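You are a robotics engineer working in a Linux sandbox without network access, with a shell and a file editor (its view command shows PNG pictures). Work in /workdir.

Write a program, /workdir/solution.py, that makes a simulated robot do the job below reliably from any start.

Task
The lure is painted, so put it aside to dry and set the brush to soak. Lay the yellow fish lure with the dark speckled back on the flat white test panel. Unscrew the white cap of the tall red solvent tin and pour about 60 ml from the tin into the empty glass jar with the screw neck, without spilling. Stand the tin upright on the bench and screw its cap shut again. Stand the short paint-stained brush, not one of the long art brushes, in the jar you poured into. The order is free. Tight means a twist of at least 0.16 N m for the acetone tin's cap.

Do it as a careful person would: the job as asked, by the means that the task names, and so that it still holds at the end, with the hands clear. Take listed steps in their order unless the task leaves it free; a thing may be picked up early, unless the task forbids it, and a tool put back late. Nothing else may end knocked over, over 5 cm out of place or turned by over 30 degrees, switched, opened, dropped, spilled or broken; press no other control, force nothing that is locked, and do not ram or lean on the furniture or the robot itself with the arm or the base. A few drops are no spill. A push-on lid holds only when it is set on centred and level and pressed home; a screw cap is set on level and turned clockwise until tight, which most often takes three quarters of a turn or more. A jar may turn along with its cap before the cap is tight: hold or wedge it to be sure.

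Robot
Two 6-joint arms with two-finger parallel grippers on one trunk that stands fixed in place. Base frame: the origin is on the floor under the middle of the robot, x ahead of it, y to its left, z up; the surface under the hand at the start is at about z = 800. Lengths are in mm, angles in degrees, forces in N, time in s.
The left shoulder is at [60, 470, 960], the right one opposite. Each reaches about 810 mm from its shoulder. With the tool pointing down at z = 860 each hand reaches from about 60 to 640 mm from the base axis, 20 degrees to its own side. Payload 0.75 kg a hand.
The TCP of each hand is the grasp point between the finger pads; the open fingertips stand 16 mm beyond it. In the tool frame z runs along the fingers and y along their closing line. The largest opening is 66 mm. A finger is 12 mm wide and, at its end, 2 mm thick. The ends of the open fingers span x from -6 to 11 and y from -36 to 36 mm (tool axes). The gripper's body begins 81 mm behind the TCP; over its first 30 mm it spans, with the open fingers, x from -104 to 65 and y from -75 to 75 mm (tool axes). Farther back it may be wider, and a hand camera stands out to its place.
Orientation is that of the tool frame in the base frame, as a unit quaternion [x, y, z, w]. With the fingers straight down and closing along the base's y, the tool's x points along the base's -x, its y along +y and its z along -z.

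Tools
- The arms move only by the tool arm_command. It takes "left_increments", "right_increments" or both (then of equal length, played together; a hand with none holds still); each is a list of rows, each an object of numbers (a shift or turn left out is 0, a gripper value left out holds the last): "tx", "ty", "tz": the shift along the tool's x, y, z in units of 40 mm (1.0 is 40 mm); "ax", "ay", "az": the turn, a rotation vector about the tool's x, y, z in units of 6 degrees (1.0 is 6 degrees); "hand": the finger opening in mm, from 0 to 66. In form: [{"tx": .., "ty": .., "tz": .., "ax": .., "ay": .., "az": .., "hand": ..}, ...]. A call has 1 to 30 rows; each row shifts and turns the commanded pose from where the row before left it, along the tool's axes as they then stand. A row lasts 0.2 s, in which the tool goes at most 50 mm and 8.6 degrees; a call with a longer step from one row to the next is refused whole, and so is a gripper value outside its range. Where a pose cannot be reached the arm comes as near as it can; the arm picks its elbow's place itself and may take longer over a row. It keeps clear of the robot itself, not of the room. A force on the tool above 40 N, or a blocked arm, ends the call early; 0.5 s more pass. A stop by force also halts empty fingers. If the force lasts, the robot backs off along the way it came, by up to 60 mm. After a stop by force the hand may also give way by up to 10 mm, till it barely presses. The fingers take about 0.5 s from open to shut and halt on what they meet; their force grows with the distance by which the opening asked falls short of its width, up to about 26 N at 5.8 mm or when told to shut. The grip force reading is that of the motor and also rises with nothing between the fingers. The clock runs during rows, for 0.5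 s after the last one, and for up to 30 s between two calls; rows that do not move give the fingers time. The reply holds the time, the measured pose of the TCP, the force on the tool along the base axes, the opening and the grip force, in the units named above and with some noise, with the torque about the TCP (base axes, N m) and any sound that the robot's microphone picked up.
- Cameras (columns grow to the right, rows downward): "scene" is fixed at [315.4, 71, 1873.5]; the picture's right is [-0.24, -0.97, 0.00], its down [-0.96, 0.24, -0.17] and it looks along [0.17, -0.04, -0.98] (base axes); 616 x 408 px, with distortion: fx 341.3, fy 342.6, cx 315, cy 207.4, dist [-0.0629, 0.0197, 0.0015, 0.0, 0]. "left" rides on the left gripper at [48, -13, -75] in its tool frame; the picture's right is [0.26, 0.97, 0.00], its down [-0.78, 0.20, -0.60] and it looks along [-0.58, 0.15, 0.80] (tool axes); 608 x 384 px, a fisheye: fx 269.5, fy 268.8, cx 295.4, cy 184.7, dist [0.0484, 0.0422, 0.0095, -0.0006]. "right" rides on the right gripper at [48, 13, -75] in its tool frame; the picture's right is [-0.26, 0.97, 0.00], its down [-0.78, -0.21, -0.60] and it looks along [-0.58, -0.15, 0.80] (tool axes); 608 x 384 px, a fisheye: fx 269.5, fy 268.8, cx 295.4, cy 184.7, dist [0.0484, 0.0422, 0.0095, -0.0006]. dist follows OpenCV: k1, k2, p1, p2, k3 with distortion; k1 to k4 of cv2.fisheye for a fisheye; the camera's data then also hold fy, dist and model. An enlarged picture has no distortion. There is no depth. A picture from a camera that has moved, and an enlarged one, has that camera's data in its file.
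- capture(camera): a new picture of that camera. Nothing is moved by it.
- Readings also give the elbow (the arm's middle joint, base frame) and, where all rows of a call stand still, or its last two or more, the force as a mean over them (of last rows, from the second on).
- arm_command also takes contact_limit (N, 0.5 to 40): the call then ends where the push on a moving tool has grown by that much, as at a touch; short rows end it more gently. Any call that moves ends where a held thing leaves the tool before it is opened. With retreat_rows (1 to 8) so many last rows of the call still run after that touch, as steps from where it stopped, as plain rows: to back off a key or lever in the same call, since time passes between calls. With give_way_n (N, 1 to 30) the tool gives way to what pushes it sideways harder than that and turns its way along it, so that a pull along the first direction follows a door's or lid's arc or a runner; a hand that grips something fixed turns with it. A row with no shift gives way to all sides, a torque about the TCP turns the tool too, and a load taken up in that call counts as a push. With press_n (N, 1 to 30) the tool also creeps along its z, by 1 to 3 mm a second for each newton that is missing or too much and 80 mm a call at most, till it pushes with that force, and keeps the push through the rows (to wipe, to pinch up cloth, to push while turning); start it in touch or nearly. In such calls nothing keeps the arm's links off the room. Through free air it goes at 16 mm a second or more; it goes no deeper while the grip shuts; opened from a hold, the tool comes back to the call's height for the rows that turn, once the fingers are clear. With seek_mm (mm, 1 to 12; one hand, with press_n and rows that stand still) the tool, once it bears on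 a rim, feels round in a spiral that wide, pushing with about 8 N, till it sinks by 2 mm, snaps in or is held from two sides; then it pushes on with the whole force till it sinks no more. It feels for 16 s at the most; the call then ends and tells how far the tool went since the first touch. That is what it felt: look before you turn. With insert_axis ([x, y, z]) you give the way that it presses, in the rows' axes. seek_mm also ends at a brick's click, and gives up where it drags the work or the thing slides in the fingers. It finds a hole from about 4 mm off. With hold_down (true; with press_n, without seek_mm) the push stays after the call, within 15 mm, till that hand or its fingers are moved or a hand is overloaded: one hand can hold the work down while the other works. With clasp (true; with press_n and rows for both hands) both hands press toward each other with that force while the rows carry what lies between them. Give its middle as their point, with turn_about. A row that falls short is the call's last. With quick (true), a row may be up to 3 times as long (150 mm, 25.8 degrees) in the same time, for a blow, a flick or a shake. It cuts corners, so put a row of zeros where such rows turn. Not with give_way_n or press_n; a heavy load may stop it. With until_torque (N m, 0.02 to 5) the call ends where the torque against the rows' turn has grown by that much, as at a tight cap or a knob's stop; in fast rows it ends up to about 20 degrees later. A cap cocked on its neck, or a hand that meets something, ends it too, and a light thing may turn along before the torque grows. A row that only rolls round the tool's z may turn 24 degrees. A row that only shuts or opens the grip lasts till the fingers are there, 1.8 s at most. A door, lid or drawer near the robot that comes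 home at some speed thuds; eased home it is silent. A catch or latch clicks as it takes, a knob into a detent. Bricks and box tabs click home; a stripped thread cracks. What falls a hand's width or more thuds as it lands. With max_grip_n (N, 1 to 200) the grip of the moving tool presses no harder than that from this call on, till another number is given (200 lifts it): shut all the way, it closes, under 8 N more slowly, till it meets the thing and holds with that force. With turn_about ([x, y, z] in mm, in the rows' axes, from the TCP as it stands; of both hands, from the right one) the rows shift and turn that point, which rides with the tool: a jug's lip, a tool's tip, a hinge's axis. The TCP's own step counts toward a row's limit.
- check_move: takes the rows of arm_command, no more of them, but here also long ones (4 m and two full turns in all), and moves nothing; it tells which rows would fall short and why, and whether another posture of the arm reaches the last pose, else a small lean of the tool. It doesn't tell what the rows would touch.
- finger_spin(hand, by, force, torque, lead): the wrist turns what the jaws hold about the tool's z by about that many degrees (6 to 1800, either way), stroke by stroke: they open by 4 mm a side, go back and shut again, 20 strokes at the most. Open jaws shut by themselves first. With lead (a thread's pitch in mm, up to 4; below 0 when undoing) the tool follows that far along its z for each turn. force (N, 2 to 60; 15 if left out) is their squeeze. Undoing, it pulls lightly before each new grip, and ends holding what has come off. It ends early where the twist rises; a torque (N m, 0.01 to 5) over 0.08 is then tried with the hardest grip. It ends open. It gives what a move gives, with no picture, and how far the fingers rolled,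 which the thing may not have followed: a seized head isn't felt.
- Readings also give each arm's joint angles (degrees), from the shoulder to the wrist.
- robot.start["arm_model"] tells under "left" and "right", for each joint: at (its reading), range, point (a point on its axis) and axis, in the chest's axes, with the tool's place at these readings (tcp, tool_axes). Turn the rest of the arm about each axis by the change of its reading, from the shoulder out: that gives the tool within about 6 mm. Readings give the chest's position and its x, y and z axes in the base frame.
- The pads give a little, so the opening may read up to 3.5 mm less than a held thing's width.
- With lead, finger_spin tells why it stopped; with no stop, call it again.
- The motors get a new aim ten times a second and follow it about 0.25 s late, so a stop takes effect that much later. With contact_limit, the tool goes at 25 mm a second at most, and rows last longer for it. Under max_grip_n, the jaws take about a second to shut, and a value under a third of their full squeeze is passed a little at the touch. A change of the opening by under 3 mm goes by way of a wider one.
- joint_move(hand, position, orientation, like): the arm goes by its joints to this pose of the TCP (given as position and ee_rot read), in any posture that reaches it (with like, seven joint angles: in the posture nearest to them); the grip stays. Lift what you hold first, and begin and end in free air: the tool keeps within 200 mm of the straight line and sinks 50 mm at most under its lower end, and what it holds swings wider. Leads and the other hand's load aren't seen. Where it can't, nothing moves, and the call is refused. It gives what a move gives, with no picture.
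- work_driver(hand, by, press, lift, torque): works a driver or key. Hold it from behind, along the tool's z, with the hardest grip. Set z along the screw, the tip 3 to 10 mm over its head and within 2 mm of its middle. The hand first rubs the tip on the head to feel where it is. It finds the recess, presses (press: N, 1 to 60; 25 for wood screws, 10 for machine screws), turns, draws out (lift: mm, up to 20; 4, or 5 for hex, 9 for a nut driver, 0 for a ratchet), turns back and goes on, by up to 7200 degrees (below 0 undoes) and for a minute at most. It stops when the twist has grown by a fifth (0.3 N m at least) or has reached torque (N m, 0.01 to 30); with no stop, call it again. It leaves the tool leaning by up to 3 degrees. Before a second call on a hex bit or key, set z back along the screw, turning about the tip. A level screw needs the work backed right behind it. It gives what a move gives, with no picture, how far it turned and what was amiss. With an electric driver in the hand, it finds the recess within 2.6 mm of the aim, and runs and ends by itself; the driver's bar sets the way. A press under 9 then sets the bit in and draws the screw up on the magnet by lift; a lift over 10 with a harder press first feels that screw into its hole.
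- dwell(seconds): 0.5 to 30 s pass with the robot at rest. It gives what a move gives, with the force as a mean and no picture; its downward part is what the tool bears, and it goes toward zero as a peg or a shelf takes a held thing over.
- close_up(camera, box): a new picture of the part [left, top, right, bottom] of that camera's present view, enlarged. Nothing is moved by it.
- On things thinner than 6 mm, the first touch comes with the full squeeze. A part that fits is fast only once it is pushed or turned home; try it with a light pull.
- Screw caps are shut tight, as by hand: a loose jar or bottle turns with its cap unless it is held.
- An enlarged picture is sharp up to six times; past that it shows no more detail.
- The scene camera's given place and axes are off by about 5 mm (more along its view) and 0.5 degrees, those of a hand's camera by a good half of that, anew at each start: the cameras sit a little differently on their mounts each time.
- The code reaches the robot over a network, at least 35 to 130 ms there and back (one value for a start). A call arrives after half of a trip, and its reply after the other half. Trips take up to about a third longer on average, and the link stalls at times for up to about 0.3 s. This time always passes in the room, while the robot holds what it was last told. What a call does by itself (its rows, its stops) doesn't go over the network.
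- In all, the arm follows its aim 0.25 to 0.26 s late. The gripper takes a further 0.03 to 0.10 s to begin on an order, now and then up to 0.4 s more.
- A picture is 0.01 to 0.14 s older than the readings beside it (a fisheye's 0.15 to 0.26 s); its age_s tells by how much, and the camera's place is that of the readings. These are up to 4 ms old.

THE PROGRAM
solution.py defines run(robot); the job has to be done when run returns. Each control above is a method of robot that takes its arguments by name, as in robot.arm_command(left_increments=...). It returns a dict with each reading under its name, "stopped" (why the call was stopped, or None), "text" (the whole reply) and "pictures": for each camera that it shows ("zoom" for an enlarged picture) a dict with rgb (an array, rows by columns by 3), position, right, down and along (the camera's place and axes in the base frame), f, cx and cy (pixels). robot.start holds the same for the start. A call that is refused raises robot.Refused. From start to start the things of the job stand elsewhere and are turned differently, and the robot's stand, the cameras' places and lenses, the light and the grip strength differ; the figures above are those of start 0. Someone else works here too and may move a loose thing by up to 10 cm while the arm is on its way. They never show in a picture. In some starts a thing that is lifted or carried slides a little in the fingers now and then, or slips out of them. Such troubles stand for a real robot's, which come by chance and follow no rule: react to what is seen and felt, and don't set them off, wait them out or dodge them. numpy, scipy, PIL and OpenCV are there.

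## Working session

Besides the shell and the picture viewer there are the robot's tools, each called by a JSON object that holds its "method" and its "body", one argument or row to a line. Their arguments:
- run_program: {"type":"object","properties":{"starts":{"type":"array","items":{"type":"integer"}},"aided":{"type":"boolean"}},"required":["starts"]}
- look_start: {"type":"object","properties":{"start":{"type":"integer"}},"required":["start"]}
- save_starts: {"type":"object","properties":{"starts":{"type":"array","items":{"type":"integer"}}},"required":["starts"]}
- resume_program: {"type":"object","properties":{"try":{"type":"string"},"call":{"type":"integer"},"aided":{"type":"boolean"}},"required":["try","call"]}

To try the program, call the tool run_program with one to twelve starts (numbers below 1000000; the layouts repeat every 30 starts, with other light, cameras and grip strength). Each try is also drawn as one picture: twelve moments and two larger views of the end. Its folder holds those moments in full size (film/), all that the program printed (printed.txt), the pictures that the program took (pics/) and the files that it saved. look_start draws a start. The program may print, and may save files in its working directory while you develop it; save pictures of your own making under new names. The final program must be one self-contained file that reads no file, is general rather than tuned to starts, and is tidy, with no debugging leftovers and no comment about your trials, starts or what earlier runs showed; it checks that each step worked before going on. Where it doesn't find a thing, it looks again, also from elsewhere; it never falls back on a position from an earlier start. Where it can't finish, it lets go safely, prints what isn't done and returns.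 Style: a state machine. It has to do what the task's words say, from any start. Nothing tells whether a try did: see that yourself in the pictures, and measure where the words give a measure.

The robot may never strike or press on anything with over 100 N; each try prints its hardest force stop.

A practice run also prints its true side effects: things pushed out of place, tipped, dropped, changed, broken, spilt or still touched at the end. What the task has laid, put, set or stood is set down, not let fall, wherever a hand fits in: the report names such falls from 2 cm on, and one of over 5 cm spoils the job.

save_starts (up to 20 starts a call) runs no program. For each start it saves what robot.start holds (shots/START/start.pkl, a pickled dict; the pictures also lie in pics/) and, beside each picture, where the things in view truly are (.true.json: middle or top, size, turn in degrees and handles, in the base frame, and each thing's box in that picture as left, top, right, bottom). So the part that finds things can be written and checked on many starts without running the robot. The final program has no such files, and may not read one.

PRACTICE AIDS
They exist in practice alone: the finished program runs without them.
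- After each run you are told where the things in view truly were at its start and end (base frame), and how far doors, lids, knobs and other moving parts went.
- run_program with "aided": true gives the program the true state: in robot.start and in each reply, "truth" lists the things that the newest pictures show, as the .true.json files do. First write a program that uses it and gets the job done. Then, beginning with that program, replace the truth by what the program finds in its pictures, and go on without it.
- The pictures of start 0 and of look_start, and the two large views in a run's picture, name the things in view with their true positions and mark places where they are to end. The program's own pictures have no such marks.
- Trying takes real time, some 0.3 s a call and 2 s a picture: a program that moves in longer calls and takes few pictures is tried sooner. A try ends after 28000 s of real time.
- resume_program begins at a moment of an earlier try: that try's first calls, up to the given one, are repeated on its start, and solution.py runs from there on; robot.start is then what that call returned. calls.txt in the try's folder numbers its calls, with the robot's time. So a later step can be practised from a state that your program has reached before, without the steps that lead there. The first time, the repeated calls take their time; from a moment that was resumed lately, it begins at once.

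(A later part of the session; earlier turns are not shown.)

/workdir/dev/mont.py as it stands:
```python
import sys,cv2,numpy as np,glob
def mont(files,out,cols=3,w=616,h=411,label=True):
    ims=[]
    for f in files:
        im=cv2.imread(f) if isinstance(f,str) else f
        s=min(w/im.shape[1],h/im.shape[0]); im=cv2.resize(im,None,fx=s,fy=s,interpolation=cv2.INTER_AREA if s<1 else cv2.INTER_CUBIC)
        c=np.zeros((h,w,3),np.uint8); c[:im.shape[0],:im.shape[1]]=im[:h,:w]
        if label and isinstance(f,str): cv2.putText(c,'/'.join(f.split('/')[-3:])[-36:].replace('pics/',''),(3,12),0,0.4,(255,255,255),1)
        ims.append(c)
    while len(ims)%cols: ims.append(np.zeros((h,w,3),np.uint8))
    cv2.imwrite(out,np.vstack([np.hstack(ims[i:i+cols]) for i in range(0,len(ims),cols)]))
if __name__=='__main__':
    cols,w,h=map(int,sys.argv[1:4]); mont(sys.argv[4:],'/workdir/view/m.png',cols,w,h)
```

```bash
cd /workdir && P=runs/037_start100/pics; python3 dev/mont.py 3 480 330 $P/131_zoom.png $P/139_zoom.png $P/141_left.png $P/144_zoom.png $P/147_zoom.png $P/150_zoom.png $P/153_zoom.png $P/156_zoom.png $P/160_zoom.png $P/166_zoom.png $P/172_zoom.png $P/182_zoom.png; cat src/15_vision.py
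```

```text
# ---------------------------------------------------------------- finding things
#
# A thing's look is a list of probes. Each probe is a pair of points in the thing's frame whose
# log colours should differ in a given way. The points of a pair move apart with a tolerance.

BRIGHT, RED, BLUE = np.array([[0.3, 0.4, 0.3], [1, -1, 0], [-0.5, -0.5, 1]])
WARM, YELLOW, ANY = np.array([[1.5, -0.5, 0], [0, 1, -1], [0, 0, 0]])
COARSE, FINE = (2.5, 1.5, 1.0, 0.8), (1.5, 1.0, 0.6, 0.4)   # tolerances for the rounds of a fit


def probes(inside, inward, outside, outward, colour):
    return np.stack(np.broadcast_arrays(inside, inward, outside, outward, colour), -2).astype(float)


def edge(points, normals, colour=ANY):
    return probes(points, -normals, points, normals, colour)


def stripe(points, normals, half, colour):
    return np.vstack([probes(points, 0, points + s * half * normals, s * normals, colour) for s in (1, -1)])


def patch(inside, outside, colour):
    return probes(inside, 0, outside, 0, colour)


def circle(radius, z, count, first=0.0, span=360.0):
    normals = heading(first + (np.arange(count) + 0.5) * span / count)
    return radius * normals + z * UP, normals


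def curve(xs, ys, z, side):
    """Points of a flat curve, with normals to its left (side 1) or right (side -1)."""
    points = np.stack(np.broadcast_arrays(xs, ys, float(z)), -1)
    return points, side * np.cross(UP, unit(np.gradient(points, axis=0)))


def lure_look():
    xs = [-80, -70, -55, -35, -15, 0, 20, 40, 60, 78]
    belly = curve(xs, [-4.5, -10.5, -16.5, -18.5, -19, -18.5, -16.5, -12.5, -9, -5], 10, -1)
    flank = curve(xs, [2.5, 7, 9.5, 12, 12.5, 12, 10, 6, 4, 2.5], 16, 1)
    back = curve(xs, [3, 10.5, 15, 19.5, 22.5, 21.5, 17, 11.5, 8, 5], 10, 1)
    ends = edge(np.array([[-83, -2, 10], [81, 0, 10]]), np.array([[-1.0, 0, 0], [1, 0, 0]]), 4 * WARM)
    yellow, green = belly[0] - 6 * belly[1], back[0] - 4 * back[1]
    return np.vstack([edge(*belly, 3 * WARM), edge(*flank, 5 * RED)[3:-2], edge(*back, 4 * WARM)[:1], ends[[0, 0, 1]],
                      patch(yellow, green, [0, 4, 0])[2:8], patch(yellow, back[0] + 6 * back[1], 4 * YELLOW)[1::2],
                      patch(yellow, belly[0] + 8 * belly[1], 4 * YELLOW)[::2]])


def panel_look():
    xs, ys = np.linspace(-44, 44, 6), np.linspace(-32, 32, 6)
    sides = curve(xs, 38, 4, 1), curve(xs, -38, 4, -1), curve(-50.5, ys, 4, 1), curve(50.5, ys, 4, -1)
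    return np.vstack([edge(*side, 4 * BRIGHT) for side in sides])


def brush_look():
    handle = curve([-54, -46, -38, -30, -20, -10, 18, 26, 46, 54], 0, 3, 1)
    ends = np.array([[-58.5, 0, 3], [58.5, 0, 3]]), np.array([[-1.0, 0, 0], [1, 0, 0]])
    stain = curve([2, 4, 6, 8], 0, 3, 1)[0]
    bristles = np.array([[x, y, 3] for x in (50, 54) for y in (-3, 3)])
    return np.vstack([stripe(*handle, np.array([[2.5]] * 8 + [[4.5]] * 2), -2.5 * WARM),
                      edge(*ends, -2.5 * WARM), edge(*ends, -2.5 * WARM),
                      patch(stain, stain - [12, 0, 0], 3 * RED), patch(stain, stain + [16, 0, 0], 3 * RED),
                      patch(bristles, bristles * [-1, 1.5, 1], -2.5 * BRIGHT)])


def tin_look():
    return np.vstack([edge(*circle(15.4, 175, 24), 4 * BRIGHT),
                      patch(circle(8, 175, 12)[0], circle(42, 175, 12)[0], 2 * BRIGHT)])


def cap_look(count=24, span=120):
    """The cap's top, and the part of its lower rim that faces along x."""
    return np.vstack([edge(*circle(15.1, 0, 48)), edge(*circle(15.5, -19, count, -60, span))])


def flanks(radius, heights, distance, colour=ANY):
    """The outline of an upright cylinder, seen from that distance along its x axis."""
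    sides = heading(np.degrees(np.arccos(radius / distance)) * np.array([1, -1]))
    return np.vstack([edge(radius * sides + z * UP, sides, colour) for z in heights])


def tin_side_look(eye):
    """The tin's outline and red label as seen from the point eye of its frame."""
    distance, arc = norm(eye[:2]), circle(26, 0, 10, -60, 120)[0]
    look = np.vstack([flanks(26, range(20, 125, 10), distance, 3 * RED), flanks(26, range(20, 145, 10), distance),
                      edge(arc + 125 * UP, UP, 3 * RED), edge(arc + 15 * UP, -UP, 3 * RED),
                      patch(arc + 121 * UP, arc + 136 * UP, 3 * RED)])
    look[:, :4] = look[:, :4] @ rot([0, 0, bearing(eye)]).T
    return look


LOOKS = {
    "lure": (lure_look(), 360), "panel": (panel_look(), 180), "brush": (brush_look(), 360),
    "tin": (tin_look(), 0), "jar": (stripe(*circle(29.4, 100, 32), 0.8, -4 * BRIGHT), 0),
    "cup": (stripe(*circle(20.7, 42, 32), 1.2, 12 * BLUE), 0),
}


# A pose, with the mean score of the worse half of the probes (high if the whole thing shows)
# and that of the better half (high if part of it shows).
Match = namedtuple("Match", "T whole part")


class Sight:
    """Log colours of one or more pictures from one place; later pictures cover earlier ones."""

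    def __init__(self, *views):
        self.layers = [(view, np.log(blur(view.rgb.astype(np.float32), 0.7) + 8)) for view in views]
        self.eye = views[0].eye

    def sample(self, points):
        colours, seen = np.zeros(points.shape, np.float32), np.zeros(points.shape[:2], bool)
        for view, image in self.layers[::-1]:
            few = points.reshape(-1, 3)[::1 + points.size // 3001]
            if view.holds(view.project(few)).any():
                more, inside = view.sample(points, image)
                colours[inside & ~seen] = more[inside & ~seen]
                seen |= inside
            if seen.all():
                break
        return colours, seen

    def scores(self, look, poses, tolerance):
        """How well each probe fits at each pose, from -1 to 1; 0 where it is out of view."""
        local = np.vstack([look[:, 0] + tolerance * look[:, 1], look[:, 2] + tolerance * look[:, 3]])
        colours, seen = self.sample(local @ poses[:, :3, :3].transpose(0, 2, 1) + poses[:, None, :3, 3])
        n = len(look)
        step = colours[:, :n] - colours[:, n:]
        contrast = np.where(look[:, 4].any(-1), (step * look[:, 4]).sum(-1), 2.5 * norm(step))
        return np.tanh(contrast) * (seen[:, :n] & seen[:, n:])

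    def fit(self, look, T, spans, tolerances=COARSE, steps=7, trust=0.0, pivot=(0, 0, 0)):
        """The best match within spans (shifts, and turns about pivot, in the thing's frame) of the pose T.

        A match at the end of a span has to beat one at T by the score trust.
        """
        spans, six, whole, part = np.array(spans, float), np.zeros(6), 0.0, 0.0
        weights = trust / (spans + 1e-6) ** 2
        for tolerance in tolerances:
            axes = [np.linspace(-span, span, steps) if span else [0.0] for span in spans]
            sixes = six + np.stack(np.meshgrid(*axes), -1).reshape(-1, 6)
            poses = np.tile(np.eye(4), (len(sixes), 1, 1))
            poses[:, :3, :3] = Rotation.from_rotvec(np.radians(sixes[:, 3:])).as_matrix()
            poses[:, :3, 3] = sixes[:, :3] + pivot - poses[:, :3, :3] @ pivot
            scores = self.scores(look, T @ poses, tolerance)
            best = (scores.mean(1) - sixes ** 2 @ weights).argmax()
            worse, better = np.array_split(np.sort(scores[best]), 2)
            six, whole, part = sixes[best], max(whole, worse.mean()), max(part, better.mean())
            spans, steps = spans * 2.7 / (steps - 1), 7
        return Match(T @ poses[best], whole, part)

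    def scan(self, look, turn, low, high, count):
        """The likeliest poses of a thing that lies on the bench between the corners low and high."""
        cell, tolerance = (2.0, 4.0) if turn else (1.5, 2.5)
        pairs = np.stack([look[:, 0] + tolerance * look[:, 1], look[:, 2] + tolerance * look[:, 3]], 1)
        pad = int(norm(pairs[..., :2]).max() / cell) + 2
        xs, ys = (low[k] + cell * np.arange(-pad, (high[k] - low[k]) // cell + pad + 1) for k in (0, 1))
        shape, planes = (len(xs) - 2 * pad, len(ys) - 2 * pad), {}
        for z in set(pairs[:, 0, 2]):
            colours, seen = self.sample(grid(xs, ys, BENCH + z))
            colours = np.where(seen[..., None], colours, blur(colours, 6, seen))
            for colour in set(map(tuple, look[pairs[:, 0, 2] == z, 4])):
                planes[z, colour] = blur(colours @ np.float32(colour), 0.6 if turn else 0.4)
        best, best_yaw = np.full(shape, -np.inf), np.zeros(shape)
        for yaw in np.arange(0, max(turn, 1), 7.5):
            total = np.zeros(shape, np.float32)
            offsets = np.round((pairs @ rot([0, 0, yaw]).T)[..., :2] / cell).astype(int) + pad
            for ((i, j), (k, m)), z, colour in zip(offsets, pairs[:, 0, 2], look[:, 4]):
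                plane = planes[z, tuple(colour)]
                step = plane[i:i + shape[0], j:j + shape[1]] - plane[k:k + shape[0], m:m + shape[1]]
                total += np.clip(step, -1, 1, out=step)
            best_yaw[total > best] = yaw
            best = np.maximum(best, total)
        peaks = np.argwhere(best == cv2.dilate(best, np.ones((15, 15))))
        peaks = peaks[np.argsort(-best[peaks[:, 0], peaks[:, 1]])[:count]]
        return [pose([xs[i + pad], ys[j + pad], BENCH], rot([0, 0, best_yaw[i, j]])) for i, j in peaks]

    def search(self, name, low, high, count=5):
        """Matches of the named thing, the best first."""
        look, turn = LOOKS[name]
        found = []
        for T in self.scan(look, turn, low, high, count):
            ways = [T, T @ twist([0, 0, 0, 0, 0, 180])] if turn == 360 else [T]
            spans = [6, 4, 0, 0, 0, 6] if turn else [2, 2, 0, 0, 0, 0]
            found.append(max((self.fit(look, way, spans) for way in ways), key=lambda match: match.whole))
        return sorted(found, key=lambda match: -match.whole)
```

View /workdir/view/m.png

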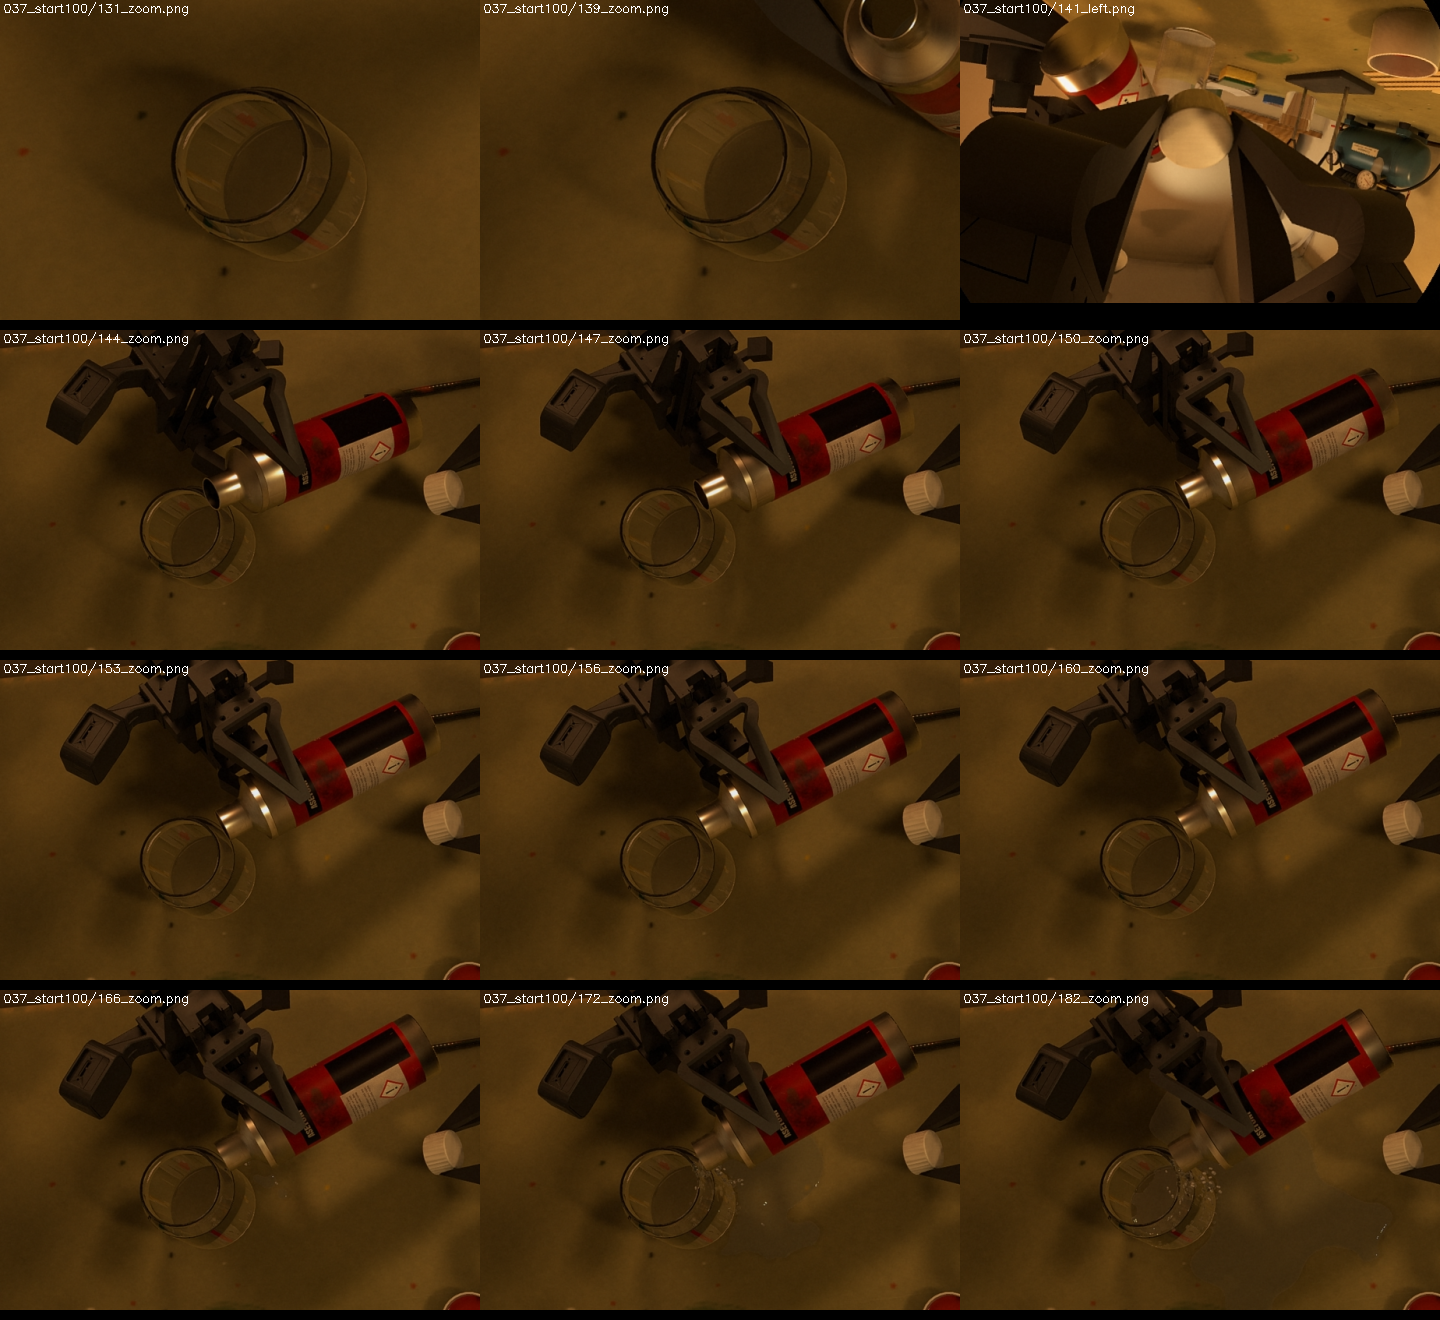

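```bash
cd /workdir && ls runs/037_start107/pics/*.png | sed 's/.*\///' | tr '\n' ' '; cat src/16_gauge.py; cat dev/t6.py | head -60; cat dev/t8.py | head -60; cat dev/base.py; cat dev/use.py; ls dev runs | tr '\n' ' '
```

```text
000_left.png 000_right.png 000_scene.png 007_scene.png 008_zoom.png 009_zoom.png 010_zoom.png 011_zoom.png 012_zoom.png 013_zoom.png 014_zoom.png 015_zoom.png 018_left.png 020_left.png 023_left.png 025_left.png 028_left.png 032_right.png 035_right.png 038_right.png 040_right.png 044_right.png 048_zoom.png 049_zoom.png 053_left.png 056_left.png 071_zoom.png 072_zoom.png 073_zoom.png 080_right.png 082_right.png 093_left.png 096_left.png 112_left.png 125_zoom.png 130_zoom.png 132_left.png 133_zoom.png 134_zoom.png 137_zoom.png 138_zoom.png 140_zoom.png 141_zoom.png 143_zoom.png 144_zoom.png 146_zoom.png 147_zoom.png 149_zoom.png 150_zoom.png 153_zoom.png 154_zoom.png 156_zoom.png 157_zoom.png 159_zoom.png 160_zoom.png 162_zoom.png 163_zoom.png 165_zoom.png 166_zoom.png 168_zoom.png 169_zoom.png 172_zoom.png 173_zoom.png 175_zoom.png 176_zoom.png 178_zoom.png 179_zoom.png 181_zoom.png 182_zoom.png 184_zoom.png 186_zoom.png 187_zoom.png 190_zoom.png 206_zoom.png 209_zoom.png 212_left.png 213_zoom.png 214_zoom.png 216_zoom.png 217_zoom.png 219_zoom.png 220_zoom.png 222_zoom.png 223_zoom.png 225_zoom.png 226_zoom.png 228_zoom.png 231_zoom.png 233_zoom.png 235_zoom.png 237_zoom.png 239_zoom.png 241_zoom.png 243_zoom.png 245_zoom.png 247_zoom.png 250_zoom.png 252_zoom.png 254_zoom.png 271_zoom.png 275_zoom.png 277_left.png 278_zoom.png 279_zoom.png 281_zoom.png 282_zoom.png 284_zoom.png 285_zoom.png 287_zoom.png 288_zoom.png 290_zoom.png 291_zoom.png 293_zoom.png 296_zoom.png 298_zoom.png 300_zoom.png 302_zoom.png 304_zoom.png 306_zoom.png 308_zoom.png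 310_zoom.png 312_zoom.png 314_zoom.png 317_zoom.png 319_zoom.png 338_zoom.png 341_zoom.png 344_left.png 345_zoom.png 346_zoom.png 348_zoom.png 349_zoom.png 351_zoom.png 352_zoom.png 354_zoom.png 355_zoom.png 357_zoom.png 358_zoom.png 360_zoom.png 362_zoom.png 364_zoom.png 366_zoom.png 368_zoom.png 370_zoom.png 373_zoom.png 375_zoom.png 377_zoom.png 379_zoom.png 381_zoom.png 383_zoom.png 385_zoom.png 402_left.png 428_left.png 438_left.png 455_zoom.png 456_zoom.png 457_zoom.png 458_zoom.png 461_right.png 476_zoom.png 481_zoom.png class Gauge:
    """Reads the depth of the clear liquid from the side, against a picture of the empty jar."""

    FLOOR, BORE, MENISCUS, CELL = 3.5, 33.5, 0.5, 0.25
    ML_PER_MM = np.pi * BORE ** 2 / 1000

    def __init__(self, foot, sight, balls):
        toward = sight.eye - foot
        look = np.vstack([flanks(36, range(8, 44, 3), norm(toward[:2])),
                          edge(circle(self.BORE, self.FLOOR, 24, 120, 120)[0], UP, 6 * BLUE),
                          edge(circle(self.BORE, self.FLOOR, 16, -50, 100)[0], UP),
                          edge(circle(34, 0, 24, -50, 100)[0], UP)])
        T, _, part = sight.fit(look, flat(foot, bearing(toward)), [0, 9, 5, 0, 0, 0], (0.8, 0.6, 0.5), 29)
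        if part < 0.6:
            raise Trouble("the jar does not show from the side")
        self.eye = apply(inverse(T), sight.eye)
        y, z = np.meshgrid(np.arange(-42, 42, self.CELL), np.arange(60, -16, -self.CELL))
        self.plane = apply(T, np.stack([0 * y, y, z], -1))
        self.before, self.seen = self.picture(sight, balls)

    def picture(self, sight, balls):
        """The upright picture of the jar, and which parts of it are not behind one of the balls."""
        colours, seen = sight.sample(self.plane)
        rays = unit(self.plane - sight.eye)
        for ball in balls:
            seen &= norm(np.cross(rays, ball[:3] - sight.eye)) > ball[3] + 8
        return colours, seen

    def along(self, image, first, heights):
        """The image's mean along an arc of the jar's wall, for each height."""
        d = circle(self.BORE, 0, 40, first, 130)[0] + heights[:, None, None] * UP - self.eye
        points = self.eye - d * (self.eye[0] / d[..., :1])
        pixels = np.stack([points[..., 1] + 42, 60 - points[..., 2]], -1) / self.CELL
        return cv2.remap(image, pixels.astype(np.float32), None, cv2.INTER_LINEAR).mean(1)

    def read(self, sight, balls):
        """The ml in the jar; 0 if no surface shows. The surface is greyer than what it hides."""
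        now, seen = self.picture(sight, balls)
        both = shrink(seen & self.seen, 6)
        new, old = (np.tanh((blur(image, 1.2) - blur(image, 5)) @ np.float32(BRIGHT) / 0.08) * both
                    for image in (now, self.before))
        x, y = cv2.minMaxLoc(cv2.matchTemplate(new, old[6:-6, 6:-6], cv2.TM_CCORR_NORMED))[3]
        now = np.roll(now, (6 - y, 6 - x), (0, 1))
        greyer = np.tanh(blur((now - self.before) @ np.float32(BLUE) * both, 2) / 0.2).clip(0)
        fall = blur(np.roll(greyer, -7, 0) - np.roll(greyer, 7, 0), 3) * shrink(both, 10)
        self.before[~self.seen], self.seen = now[~self.seen], self.seen | seen
        depths = np.arange(0, 36, 0.1)
        heights = self.FLOOR + depths + self.MENISCUS
        scores = 2 * self.along(fall, 115, heights) - self.along(fall, -65, heights)
        return self.ML_PER_MM * depths[scores.argmax()] if scores.max() > 0.6 else 0.0
from lev2 import *
import time
np.set_printoptions(precision=1,suppress=True,linewidth=200)
for k in [0,1,2,3,4,6,7,8,9,10,11,12]:
    v=[v for v in pours('021_start%d'%k) if v['camera']=='scene' and 'tip' in v['who']][0]
    a=v['arms']['right']; tin=a['T']@a['hold']; view=v['view']; S=Sight(view); out=str(k); lip=None
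    for d in ([0,0,0,0,0,0],[0,0,22,0,0,0],[-15,0,10,0,10,0],[12,0,-12,0,-10,0]):
        T=tin@twist(d); t0=time.time()
        m=S.fit(tin_side_look(apply(inverse(T),view.eye)),T,[18,0,30,0,14,0],(2.5,1.5,.8),steps=15,pivot=(0,0,85))
        p=apply(m.T,[0,-12,172]); lip=p if lip is None else lip; out+=' %.2f %s'%(m.whole,(p-lip).round())
    J=v['things']['jar']; look=LOOKS['jar'][0]
    m=S.fit(look,J,[12,12,0,0,0,0],steps=13); bad=max(S.fit(look,J@pose(d),[12,12,0,0,0,0],steps=13).part for d in ([30,0,0],[-30,0,0],[0,30,0],[0,-30,0]))
    m2=S.fit(look,J,[2,2,0,0,0,0]); bad2=max(S.fit(look,J@pose(d),[2,2,0,0,0,0]).part for d in heading(np.arange(0,360,30.))*12)
    print(out,'%.2fs'%(time.time()-t0),'| jar %.2f %s bad %.2f | %.2f %.2f'%(m.part,(m.T-J)[:2,3],bad,m2.part,bad2))
from lev2 import *
np.set_printoptions(precision=1,suppress=True,linewidth=200)
import os
f='/workdir/runs/side021.pkl'
if not os.path.exists(f): pickle.dump([(k,v) for k in [0,1,2,3,4,6,7,8,9,10,11,12] for v in items('021_start%d'%k,'views.pkl') if 'tin_from_side' in v['who']],open(f,'wb'))
ims=[]
for k,v in pickle.load(open(f,'rb')):
    view=v['view']; a=v['arms']['right']; tin=flat(v['things']['tin'][:3,3],bearing(a['T'][:3,2]))
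    look=tin_side_look(apply(inverse(tin),view.eye))
    m=Sight(view).fit(look,tin,[12,15,0,0,0,0],steps=13)
    bad=[Sight(view).fit(look,tin@pose(d),[12,15,0,0,0,0],steps=13).whole for d in ([0,40,0],[0,-40,0],[45,0,0],[-35,0,0],[0,80,0],[0,-80,0])]
    print(k,'%.2f %.2f'%m[1:],untwist(inverse(tin)@m.T)[:2],'pitch %.0f'%(angle(a['T'][:3,2],UP)-90),np.round(bad,2).tolist())
    ims.append(draw(view,look,m.T,label=str(k),pad=40))
mont(ims[:8],'/workdir/view/m.png',4,330,380)
import numpy as np, cv2, pickle, time
from scipy.spatial.transform import Rotation as Rot
BENCH=800.0
def rot(v): return cv2.Rodrigues(np.radians(np.asarray(v,float)))[0]
def rotvec(R): return np.degrees(Rot.from_matrix(R).as_rotvec())
def pose(p,R=None):
    T=np.eye(4); T[:3,3]=p
    if R is not None: T[:3,:3]=R
    return T
def inv(T): return pose(-T[:3,:3].T@T[:3,3],T[:3,:3].T)
def unit(v): return np.asarray(v,float)/np.linalg.norm(v,axis=-1,keepdims=True)
LEVEL=np.array([[0,0,1.],[0,1,0],[-1,0,0]])
def aim(yaw,pitch,roll=0): return rot([0,0,yaw])@rot([0,pitch,0])@rot([roll,0,0])@LEVEL
class Chain:
    def __init__(s,side):
        s.S=np.array([60,470. if side=='left' else -470,960]); s.sg=-1 if side=='left' else 1
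        s.a,s.b,s.c,s.off=305.9,300.0,199.7,11.23
    def fk(s,q):
        q1,q2,q3,q4,q5,q6=q; g=s.sg
        R=rot([0,0,g*q1]); e=s.S+R@rot([0,q2+s.off,0])@[0,0,s.a]
        R=R@rot([0,q2+q3,0]); w=e+R[:,0]*s.b
        R=R@rot([g*q4,0,0])@rot([0,q5,0])@rot([g*q6,0,0])@LEVEL
        return pose(w+R[:,2]*s.c,R)
    def ik(s,T):
        w=T[:3,3]-T[:3,2]*s.c-s.S; d=np.linalg.norm(w); g=s.sg
        if d>=s.a+s.b: return []
        yaw=np.degrees(np.arctan2(w[1],w[0])); el=np.degrees(np.arcsin(w[2]/d))
        A=np.degrees(np.arccos((s.a**2+d*d-s.b**2)/(2*s.a*d))); B=np.degrees(np.arccos((s.b**2+d*d-s.a**2)/(2*s.b*d)))
        q2=90-el-A-s.off; dip=B-el
        M=(rot([0,0,yaw])@rot([0,dip,0])).T@T[:3,:3]@LEVEL.T
        out=[]
        for k in (1,-1):
            q5=k*np.degrees(np.arccos(np.clip(M[0,0],-1,1))); q4=np.degrees(np.arctan2(k*M[1,0],-k*M[2,0])); q6=np.degrees(np.arctan2(k*M[0,1],k*M[0,2]))
            out.append(np.array([g*yaw,q2,dip+90-q2,g*q4,q5,g*q6]))
        return out
def _fk(s,q):
        q1,q2,q3,q4,q5,q6=q; g=s.sg
        R=rot([0,0,g*q1]); e=s.S+R@rot([0,q2+s.off,0])@[0,0,s.a]
        R=R@rot([0,q2+q3-90,0]); w=e+R[:,0]*s.b
        R=R@rot([g*q4,0,0])@rot([0,q5,0])@rot([g*q6,0,0])@LEVEL
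        return pose(w+R[:,2]*s.c,R)
Chain.fk=_fk
def q6(r,side): return np.delete(np.array(r[side+'_joint angles'],float),2)
def rpose(r,side): return pose(r[side+'_position'],Rot.from_quat(r[side+'_ee_rot']).as_matrix())
class View:
    def __init__(s,p):
        s.rgb=p.get('rgb'); s.T=pose(p['position'],Rot.from_matrix(np.column_stack([p['right'],p['down'],p['along']])).as_matrix())
        s.f=np.array([p['f'],p.get('fy',p['f'])]); s.c=np.array([p['cx'],p['cy']]); s.k=np.array(p.get('dist',[0]*5),float); s.fish=p.get('model')=='fisheye'
    def pix(s,d):
        d=np.asarray(d,float); k=s.k
        if s.fish:
            r=np.hypot(d[...,0],d[...,1])+1e-9; t=np.arctan2(r,d[...,2]); t2=t*t
            xy=d[...,:2]*(t*(1+t2*(k[0]+t2*(k[1]+t2*(k[2]+t2*k[3]))))/r)[...,None]
        else:
            x,y=d[...,0]/d[...,2],d[...,1]/d[...,2]; r2=x*x+y*y; g=1+r2*(k[0]+r2*(k[1]+r2*k[4]))
            xy=np.stack([x*g+2*k[2]*x*y+k[3]*(r2+2*x*x),y*g+k[2]*(r2+2*y*y)+2*k[3]*x*y],-1)
        return xy*s.f+s.c
    def project(s,P,T=None):
        T=s.T if T is None else T
        return s.pix((np.asarray(P,float)-T[:3,3])@T[:3,:3])
    def local(s,uv):
        uv=np.asarray(uv,float); n=((uv-s.c)/s.f).reshape(-1,1,2)
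        xy=cv2.fisheye.undistortPoints(n,np.eye(3),s.k[:4]) if s.fish else cv2.undistortPoints(n,np.eye(3),s.k)
        xy=xy.reshape(uv.shape); return unit(np.concatenate([xy,np.ones(uv.shape[:-1]+(1,))],-1))
    def rays(s,uv): return s.local(uv)@s.T[:3,:3].T
    def onplane(s,uv,z):
        d=s.rays(uv); return s.T[:3,3]+d*((z-s.T[2,3])/d[...,2])[...,None]
class Log:
    """Records every call and reply."""
    def __init__(s,robot):
        s.r=robot; s.start=robot.start; s.Refused=robot.Refused; s.f=open('log.pkl','wb'); s.last=robot.start; s.note=None; s.n=0
        pickle.dump(('start',{},robot.start,None),s.f)
    def __getattr__(s,n):
        def call(**k):
            r=getattr(s.r,n)(**k); s.n+=1
            if 't' in r: s.last=r
            pickle.dump((n,k,r,s.note),s.f); s.f.flush(); s.note=None
            return r
        return call
def readlog(d):
    f=open(d+'/log.pkl','rb'); L=[]
    while True:
        try: L.append(pickle.load(f))
        except EOFError: return L
def between(A,B,u): return pose(A[:3,3]+(B[:3,3]-A[:3,3])*u,A[:3,:3]@rot(rotvec(A[:3,:3].T@B[:3,:3])*u))
class Arm:
    def __init__(s,robot,side):
        s.robot,s.side,s.ch=robot,side,Chain(side); s.cmd=rpose(robot.start,side)
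    @property
    def q(s): return q6(s.robot.last,s.side)
    @property
    def T(s): return rpose(s.robot.last,s.side)
    def get(s,k): return s.robot.last.get(s.side+'_'+k)
    def jump(s,T,q=None):
        if q is None: q=min(s.ch.ik(T),key=lambda q:abs(q[3]))
        s.robot.note={'side':s.side,'cmd':T}
        r=s.robot.joint_move(hand=s.side,position=T[:3,3].tolist(),orientation=Rot.from_matrix(T[:3,:3]).as_quat().tolist(),like=np.insert(q,2,0).tolist())
        s.cmd=T.copy()
        if r['stopped']: print('STOP',r['stopped'])
        return r
    def rows(s,Ts,step=40,turn=8):
        rows=[];A=s.cmd
        for B in Ts:
            n=max(1,int(np.ceil(max(np.linalg.norm(B[:3,3]-A[:3,3])/step,np.linalg.norm(rotvec(A[:3,:3].T@B[:3,:3]))/turn))))
            P=A
            for i in range(n):
                Q=between(A,B,(i+1)/n); D=inv(P)@Q; P=Q
                rows.append(dict(zip(('tx','ty','tz','ax','ay','az'),map(float,np.r_[D[:3,3]/40,rotvec(D[:3,:3])/6]))))
            A=B
        return rows
    def move(s,*Ts,step=40,turn=8,hand=None,**k):
        rows=s.rows(Ts,step,turn)
        if hand is not None: rows[0]['hand']=hand
        for i in range(0,len(rows),30):
            if i+30>=len(rows): s.robot.note={'side':s.side,'cmd':Ts[-1]}
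            r=s.robot.arm_command(**{s.side+'_increments':rows[i:i+30]},**k)
            if r['stopped']:
                print('STOP',r['stopped']); s.cmd=s.T; return r
        s.cmd=Ts[-1].copy(); return r
    def grip(s,w,n=1,**k):
        s.robot.note={'side':s.side,'cmd':s.cmd}
        return s.robot.arm_command(**{s.side+'_increments':[{'hand':w}]+[{'tx':0}]*n},**k)
def zoom_on(robot,cam,v,P,margin=4):
    uv=v.project(P); lo=uv.min(0)-margin; hi=uv.max(0)+margin; h,w=v.rgb.shape[:2]
    box=[int(max(0,lo[0])),int(max(0,lo[1])),int(min(w,hi[0])),int(min(h,hi[1]))]
    if box[2]-box[0]<8 or box[3]-box[1]<8: return None
    return View(robot.close_up(camera=cam,box=box)['pictures']['zoom'])
"""writes solution.py as a harness call: python3 dev/use.py [play arguments]"""
import sys,os
os.system('python3 /workdir/dev/build.py')
open('/workdir/solution.py','w').write("import sys; sys.path.insert(0,'/workdir/dev')\nfrom harness import play\ndef run(robot): play(robot%s)\n"%''.join(','+a for a in sys.argv[1:]))
dev: __pycache__ base.py build.py common.py data.py ed.py exp.py fit1.py fric.py fric2.py fric3.py fric4.py fric5.py fv.py gshape.py harness.py lev0.py lev1.py lev2.py lev3.py ln.sh mont.py plan0.py reg0.py reg1.py reg_004_start10.pkl reg_004_start2.pkl reg_004_start3.pkl sm.py sol.py st.sh t1.py t10.py t11.py t12.py t13.py t14.py t15.py t16.py t17.py t18.py t19.py t2.py t20.py t21.py t22.py t23.py t24.py t25.py t26.py t27.py t3.py t4.py t5.py t6.py t7.py t8.py t9.py use.py x1.py x2.py x3.py x4.py x5.py  runs: 003_start1 004_start10 004_start2 004_start3 005_start4 005_start5 006_start16 006_start17 006_start23 007_start17 008_start17 009_start17 010_start17 011_start17 012_start17 013_start30 013_start31 013_start32 013_start33 013_start34 013_start35 013_start36 013_start37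 013_start38 013_start39 013_start40 013_start41 014_start17 015_start17 016_start3 017_start12 017_start3 017_start5 017_start8 018_start3 019_start5 020_start5 021_start0 021_start1 021_start10 021_start11 021_start12 021_start2 021_start3 021_start4 021_start6 021_start7 021_start8 021_start9 022_start9 023_start9 024_start4 025_start13 026_start13 026_start14 026_start15 026_start16 026_start18 026_start19 026_start20 026_start21 026_start22 026_start23 026_start24 026_start25 027_start15 028_start15 029_start14 030_start14 031_start52 032_start26 032_start27 032_start28 032_start29 032_start43 032_start44 032_start45 032_start47 032_start48 032_start5 032_start50 032_start54 033_start60 033_start61 033_start62 033_start63 033_start64 033_start66 033_start67 033_start68 033_start69 033_start70 033_start71 033_start72 034_start66 035_start73 035_start74 035_start75 035_start76 035_start77 035_start78 035_start79 035_start80 035_start81 035_start82 035_start83 035_start84 036_start65 036_start78 036_start85 036_start86 036_start87 036_start88 036_start89 036_start90 036_start91 036_start92 036_start93 036_start94 037_start100 037_start101 037_start102 037_start103 037_start104 037_start105 037_start106 037_start107 037_start108 037_start109 037_start110 037_start111 captops.pkl cups.pkl jars021.pkl lures.pkl side021.pkl 
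```

View /workdir/runs/037_start107/film.png

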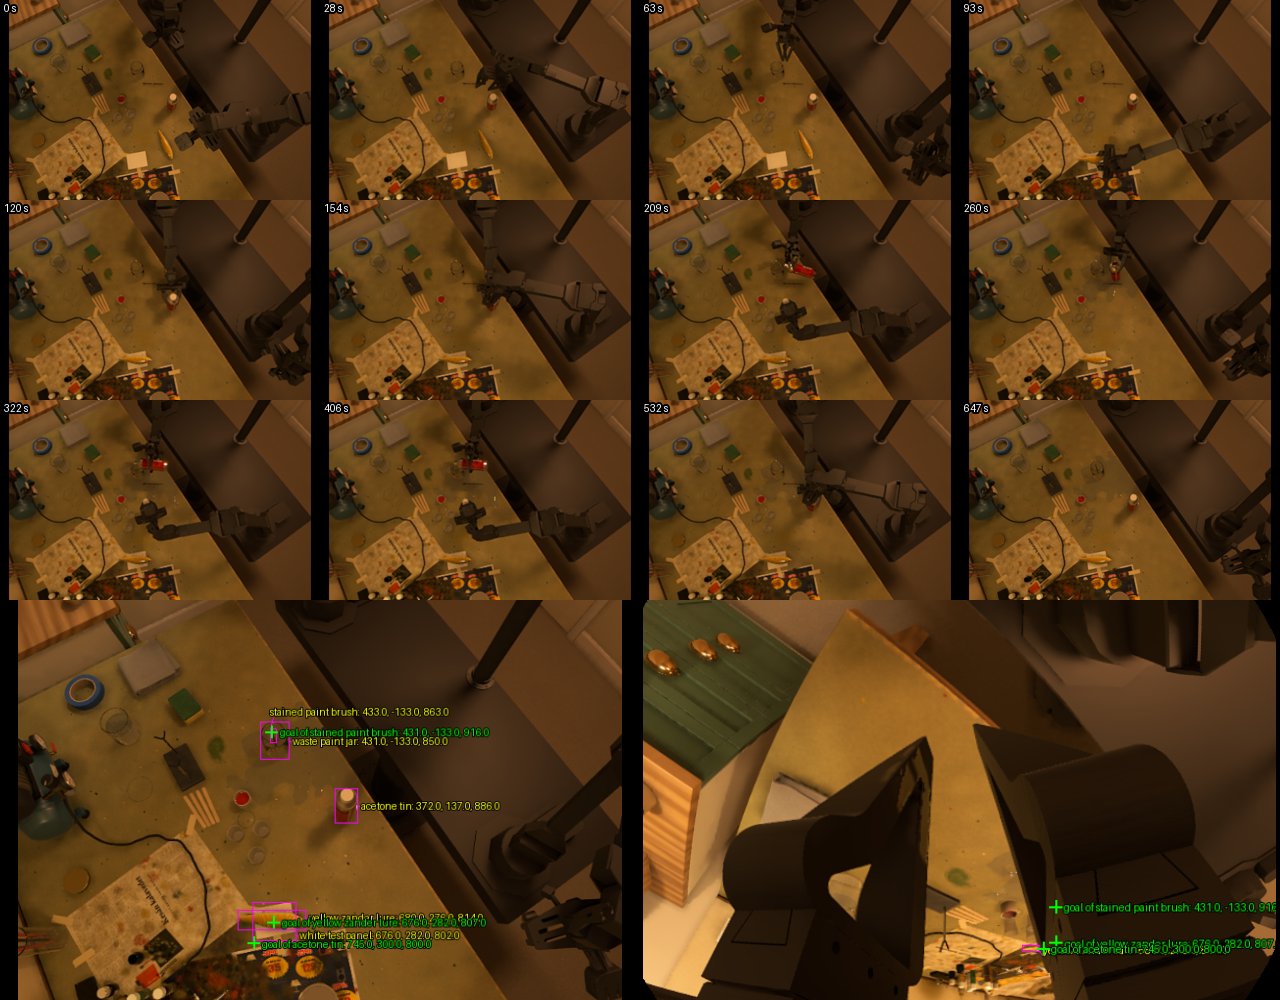

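```bash
cd /workdir && P=runs/037_start107/pics; python3 dev/mont.py 3 480 330 $P/082_right.png $P/130_zoom.png $P/132_left.png $P/134_zoom.png $P/141_zoom.png $P/150_zoom.png $P/157_zoom.png $P/166_zoom.png $P/182_zoom.png $P/214_zoom.png $P/226_zoom.png $P/254_zoom.png; cat dev/harness.py; cat dev/lev2.py | head -40; cat dev/fv.py
```

```text
"""Runs dev/sol.py with logging: out.txt (trace), log.pkl (calls), sNNN_state.pkl (job snapshots), views.pkl"""
import sys; sys.path.insert(0,'/workdir/dev')
import sol, pickle, time, traceback, inspect
from sol import *
np.set_printoptions(precision=1,suppress=True,linewidth=220)
NAMES={'lure':'yellow zander lure','panel':'white test panel','tin':'acetone tin','cap':"acetone tin's cap",'jar':'waste paint jar','brush':'stained paint brush'}
MID={'lure':10,'panel':2,'tin':86,'cap':-9.5,'jar':50,'brush':3}
G=dict(job=None,n=0,truth={},live=False)
def say(*a):
    if G['live']:
        with open('out.txt','a') as f: print(*a,file=f)
def caller(k=2): return '/'.join(f.function for f in inspect.stack(0)[k:k+5][::-1] if f.function not in('call','play','follow','rows','step','work','run','wrap','go_','<genexpr>'))
class Log:
    def __init__(s,robot): s.r=robot; s.start=robot.start; s.Refused=robot.Refused; s.f=open('log.pkl','wb'); say('0',s.see(robot.start))
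    def see(s,r):
        out=''
        for t in r.get('truth',[]):
            for k,v in NAMES.items():
                if t['name']==v:
                    new=[*t['centre'],t['yaw'],t['tilt']]
                    if new!=G['truth'].get(k):
                        out+=' %s%s'%(k,[int(x) for x in new])
                        for A in (G['job'].left,G['job'].right) if G['job'] else ():
                            if A.held==k: out+='e%s'%(np.array(t['centre'])-apply(A.T@A.hold,[0,0,MID[k]])).round().astype(int).tolist()
                    G['truth'][k]=new
        return out.replace(', ',',')
    def __getattr__(s,n):
        def call(**k):
            try: r=getattr(s.r,n)(**k)
            except s.Refused as e: say('REFUSED',n,caller(),e); raise
            G['n']+=1; J=G['job']
            pickle.dump((n,k,{a:b for a,b in r.items() if a!='pictures'},G['n']),s.f); s.f.flush()
            if 't' in r:
                J.link.readings=r; A=J.left if 'left_increments' in k or k.get('hand')=='left' else J.right
                say('  %d %.0f %s %s p%s e%.1f q%s w%.1f F%.0f/%.0f M%.2f/%.2f%s %s'%(G['n'],r['t'],caller(),A.side[0],A.T[:3,3],gap(A.T,A.forward(A.goal))[0],A.q.round().astype(int),A.width,norm(A.reading('contact_force')),A.reading('contact_force')[2],J.left.reading('moment')[2],J.right.reading('moment')[2],s.see(r),' '.join(str(b).replace('; the commanded pose is now the measured one','').replace('stopped in ','') for a,b in r.items() if 'sound' in a or 'heard' in a or (a=='stopped' and b))))
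            else:
                m=s.see(r)
                if m: say('  %d'%G['n'],n,m)
            return r
        return call
def hook(cls,name,after):
    f=getattr(cls,name)
    def wrap(self,*a,**k):
        r=f(self,*a,**k); after(self,r,*a,**k); return r
    setattr(cls,name,wrap)
def keep(self,v,camera,*a,**k):
    if v is None or not G['live']: return
    J=G['job']; who=caller(3)
    if hasattr(v,'marks') and camera!='scene': say('  %d look'%G['n'],who,camera,'marks',v.marks)
    with open('views.pkl','ab') as f: pickle.dump(dict(n=G['n'],who=who,camera=camera,view=v,truth=dict(G['truth']),things=dict(J.things),t=J.link.readings['t'],arms={A.side:dict(T=A.T,hold=A.hold.copy(),held=A.held,q=A.q,w=A.width) for A in (J.left,J.right)}),f)
def fitted(self,m,look,T,*a,**k):
    who=caller(3)
    if G['live'] and 'search' not in who:
        say('    fit',who,'%.2f %.2f'%m[1:],m.T[:3,3],'d',untwist(inverse(T)@m.T))
        with open('fits.pkl','ab') as f: pickle.dump(dict(n=G['n'],who=who,look=look,T=T,m=m,view=self.layers[-1][0]),f)
def searched(self,ms,name,*a,**k):
    if ms: say('    search',name,['%.2f'%m.whole for m in ms[:4]],ms[0].T[:2,3],'%.0f'%bearing(ms[0].T[:3,0]),'err',ms[0].T[:2,3]-G['truth'][name][:2] if name in G['truth'] else '')
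def gauged(self,r,*a,**k):
    if G['live']: R=G['job'].right; say('    GAUGE',[round(float(r),1),0],'tilt %.1f'%angle((R.T@R.hold)[:3,2],UP))
hook(Eyes,'look',keep); hook(Eyes,'zoom',keep); hook(Sight,'fit',fitted); hook(Sight,'search',searched); hook(Gauge,'read',gauged)
_step=Job.step
class Stop(BaseException): pass
def step(self,state):
    rb=self.link.robot; self.link.robot=None
    if G.get('snap',True) and state!='calibrate':
        big=self.overview,self.rig.map
        if G.get('big') is not self.overview: pickle.dump(big,open('big.pkl','wb')); G['big']=self.overview
        self.overview=self.rig.map=None; pickle.dump((self,G['truth']),open('s%03d_%s.pkl'%(G['n'],state),'wb')); self.overview,self.rig.map=big
    self.link.robot=rb
    say('STATE',state,'call',G['n'],'t',self.link.readings['t'],'cpu %.0f'%time.process_time())
    if state==G.get('until'): raise Stop
    try: return _step(self,state)
    except Trouble as e: say('TROUBLE',state,e); raise
    except Exception: say('CRASH',traceback.format_exc()); raise
Job.step=step
def play(robot,snapshot=None,until=None,state=None,fn=None,n=None):
    G['live']=True; G['until']=until; log=Log(robot)
    try:
        if snapshot:
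            d,f=snapshot.split('/'); job,G['truth']=pickle.load(open('/workdir/runs/%s.pkl'%snapshot,'rb')); job.overview,job.rig.map=pickle.load(open('/workdir/runs/%s/big.pkl'%d,'rb'))
            job.link.robot=log; G['n']=int(f[1:4]); G['job']=job
            if 't' in robot.start: job.link.readings=robot.start
            if n: G['n']=n; job.left.resync(); job.right.resync()
            if fn: fn(job)
            else: job.work(state or f[5:])
        else:
            G['job']=Job(log); G['job'].work()
        say('END',G['job'].done,'call',G['n'])
    except Stop: pass
    except Exception: say('CRASH',traceback.format_exc()); print('CRASH')
from fv import *
import os
def pours(run):
    f='/workdir/runs/%s/pour.pkl'%run
    if not os.path.exists(f): pickle.dump([v for v in items(run,'views.pkl') if 'pour' in v['who'] or 'tip' in v['who']],open(f,'wb'))
    return pickle.load(open(f,'rb'))
def tilt(v): a=v['arms']['right']; return angle((a['T']@a['hold'])[:3,2],UP)
def gl(v): a=v['arms']['right']; return Sight(v['view']),placed(a['T']@a['hold'],BALLS['tin'])
if __name__=='__main__':
    ims=[]
    for run in sys.argv[1:]:
        run,*idx=run.split(':')
        V=[v for v in pours(run) if 'glance' in v['who']]; G=Gauge(V[0]['things']['jar'][:3,3],*gl(V[0])); ML={id(v):G.read(*gl(v)) for v in V[1:]}; m=G.before.mean((0,1))
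        def rgb(x): return np.clip(np.exp(x-m)*110,0,255).astype(np.uint8)[...,::-1].copy()
        im=rgb(G.before); d=circle(G.BORE,G.FLOOR,24)[0]-G.eye; P=G.eye-d*(G.eye[0]/d[:,:1])
        for p in P: cv2.circle(im,(int((p[1]+42)*4),int((60-p[2])*4)),1,(0,255,0),-1)
        ims.append(im)
        for v in [V[int(i)] for i in idx or [-1]]:
            ml=ML[id(v)]; n=Sight(v['view']).sample(G.plane)[0]; im=rgb(n)
            d=circle(G.BORE,G.FLOOR+ml/G.ML_PER_MM,24)[0]-G.eye; P=G.eye-d*(G.eye[0]/d[:,:1])
            for p in P: cv2.circle(im,(int((p[1]+42)*4),int((60-p[2])*4)),1,(0,0,255),-1)
            cv2.putText(im,'%s %.0f@%.0f'%(run[9:],ml,tilt(v)),(5,25),0,0.8,(255,0,255),2); ims.append(im)
            if idx: ims.append(cv2.cvtColor(np.clip(128+400*blur((n-G.before)@np.float32(BLUE),1.5),0,255).astype(np.uint8),cv2.COLOR_GRAY2BGR))
    mont(ims,'/workdir/view/m.png',*((1+2*len(idx),300,272) if idx else (4,336,304)))
"""fv.py RUN n1 n2 ... : draws the fits made at those call numbers (RUN may be repeated) -> view/m.png ; vN: plain view N"""
import sys,glob,pickle; sys.path.insert(0,'/workdir/dev')
from sol import *
from mont import mont
def items(run,name):
    out=[]
    with open(glob.glob('/workdir/runs/%s'%run)[0]+'/'+name,'rb') as f:
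        while True:
            try: out.append(pickle.load(f))
            except EOFError: return out
def draw(view,look,T,T0=None,size=500,tol=0.8,label='',pad=25):
    P=apply(T,look[:,0]); px=view.project(P); sc=Sight(view).scores(look,T[None],tol)[0]
    H,W=view.rgb.shape[:2]; ok=view.holds(px)
    lo=np.clip(px[ok].min(0)-pad,0,[W,H]).astype(int); hi=np.clip(px[ok].max(0)+pad,0,[W,H]).astype(int)
    s=size/(hi-lo).max(); im=cv2.resize(view.rgb[lo[1]:hi[1],lo[0]:hi[0],::-1].astype(np.uint8),None,fx=s,fy=s,interpolation=cv2.INTER_CUBIC)
    if T0 is not None:
        for p in view.project(apply(T0,look[:,0])): cv2.circle(im,tuple(((p-lo+.5)*s).astype(int).tolist()),1,(255,128,0),-1)
    for p,c in zip(px,sc): cv2.circle(im,tuple(((p-lo+.5)*s).astype(int).tolist()),2,(0,255,0) if c>.5 else (0,220,220) if c>.15 else (0,0,255),-1)
    cv2.putText(im,label,(3,12),0,0.45,(255,0,255),1)
    return im
if __name__=='__main__':
    ims=[]
    for a in sys.argv[1:]:
        if '_' in a: run=a; F=V=None; continue
        if a[0]=='v':
            V=V or items(run,'views.pkl')
            for v in V:
                if v['n']==int(a[1:]): im=v['view'].rgb[...,::-1].astype(np.uint8).copy(); cv2.putText(im,run+' '+a,(3,14),0,0.5,(255,0,255),1); ims.append(im)
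        else:
            F=F or items(run,'fits.pkl')
            ims+=[draw(f['view'],f['look'],f['m'].T,f['T'],label='%s %d'%(run,f['n'])) for f in F if f['n']==int(a)]
    c=min(3,len(ims)) if len(ims)<10 else 4
    mont(ims,'/workdir/view/m.png',c,*((500,400) if c<4 else (400,300)))
```

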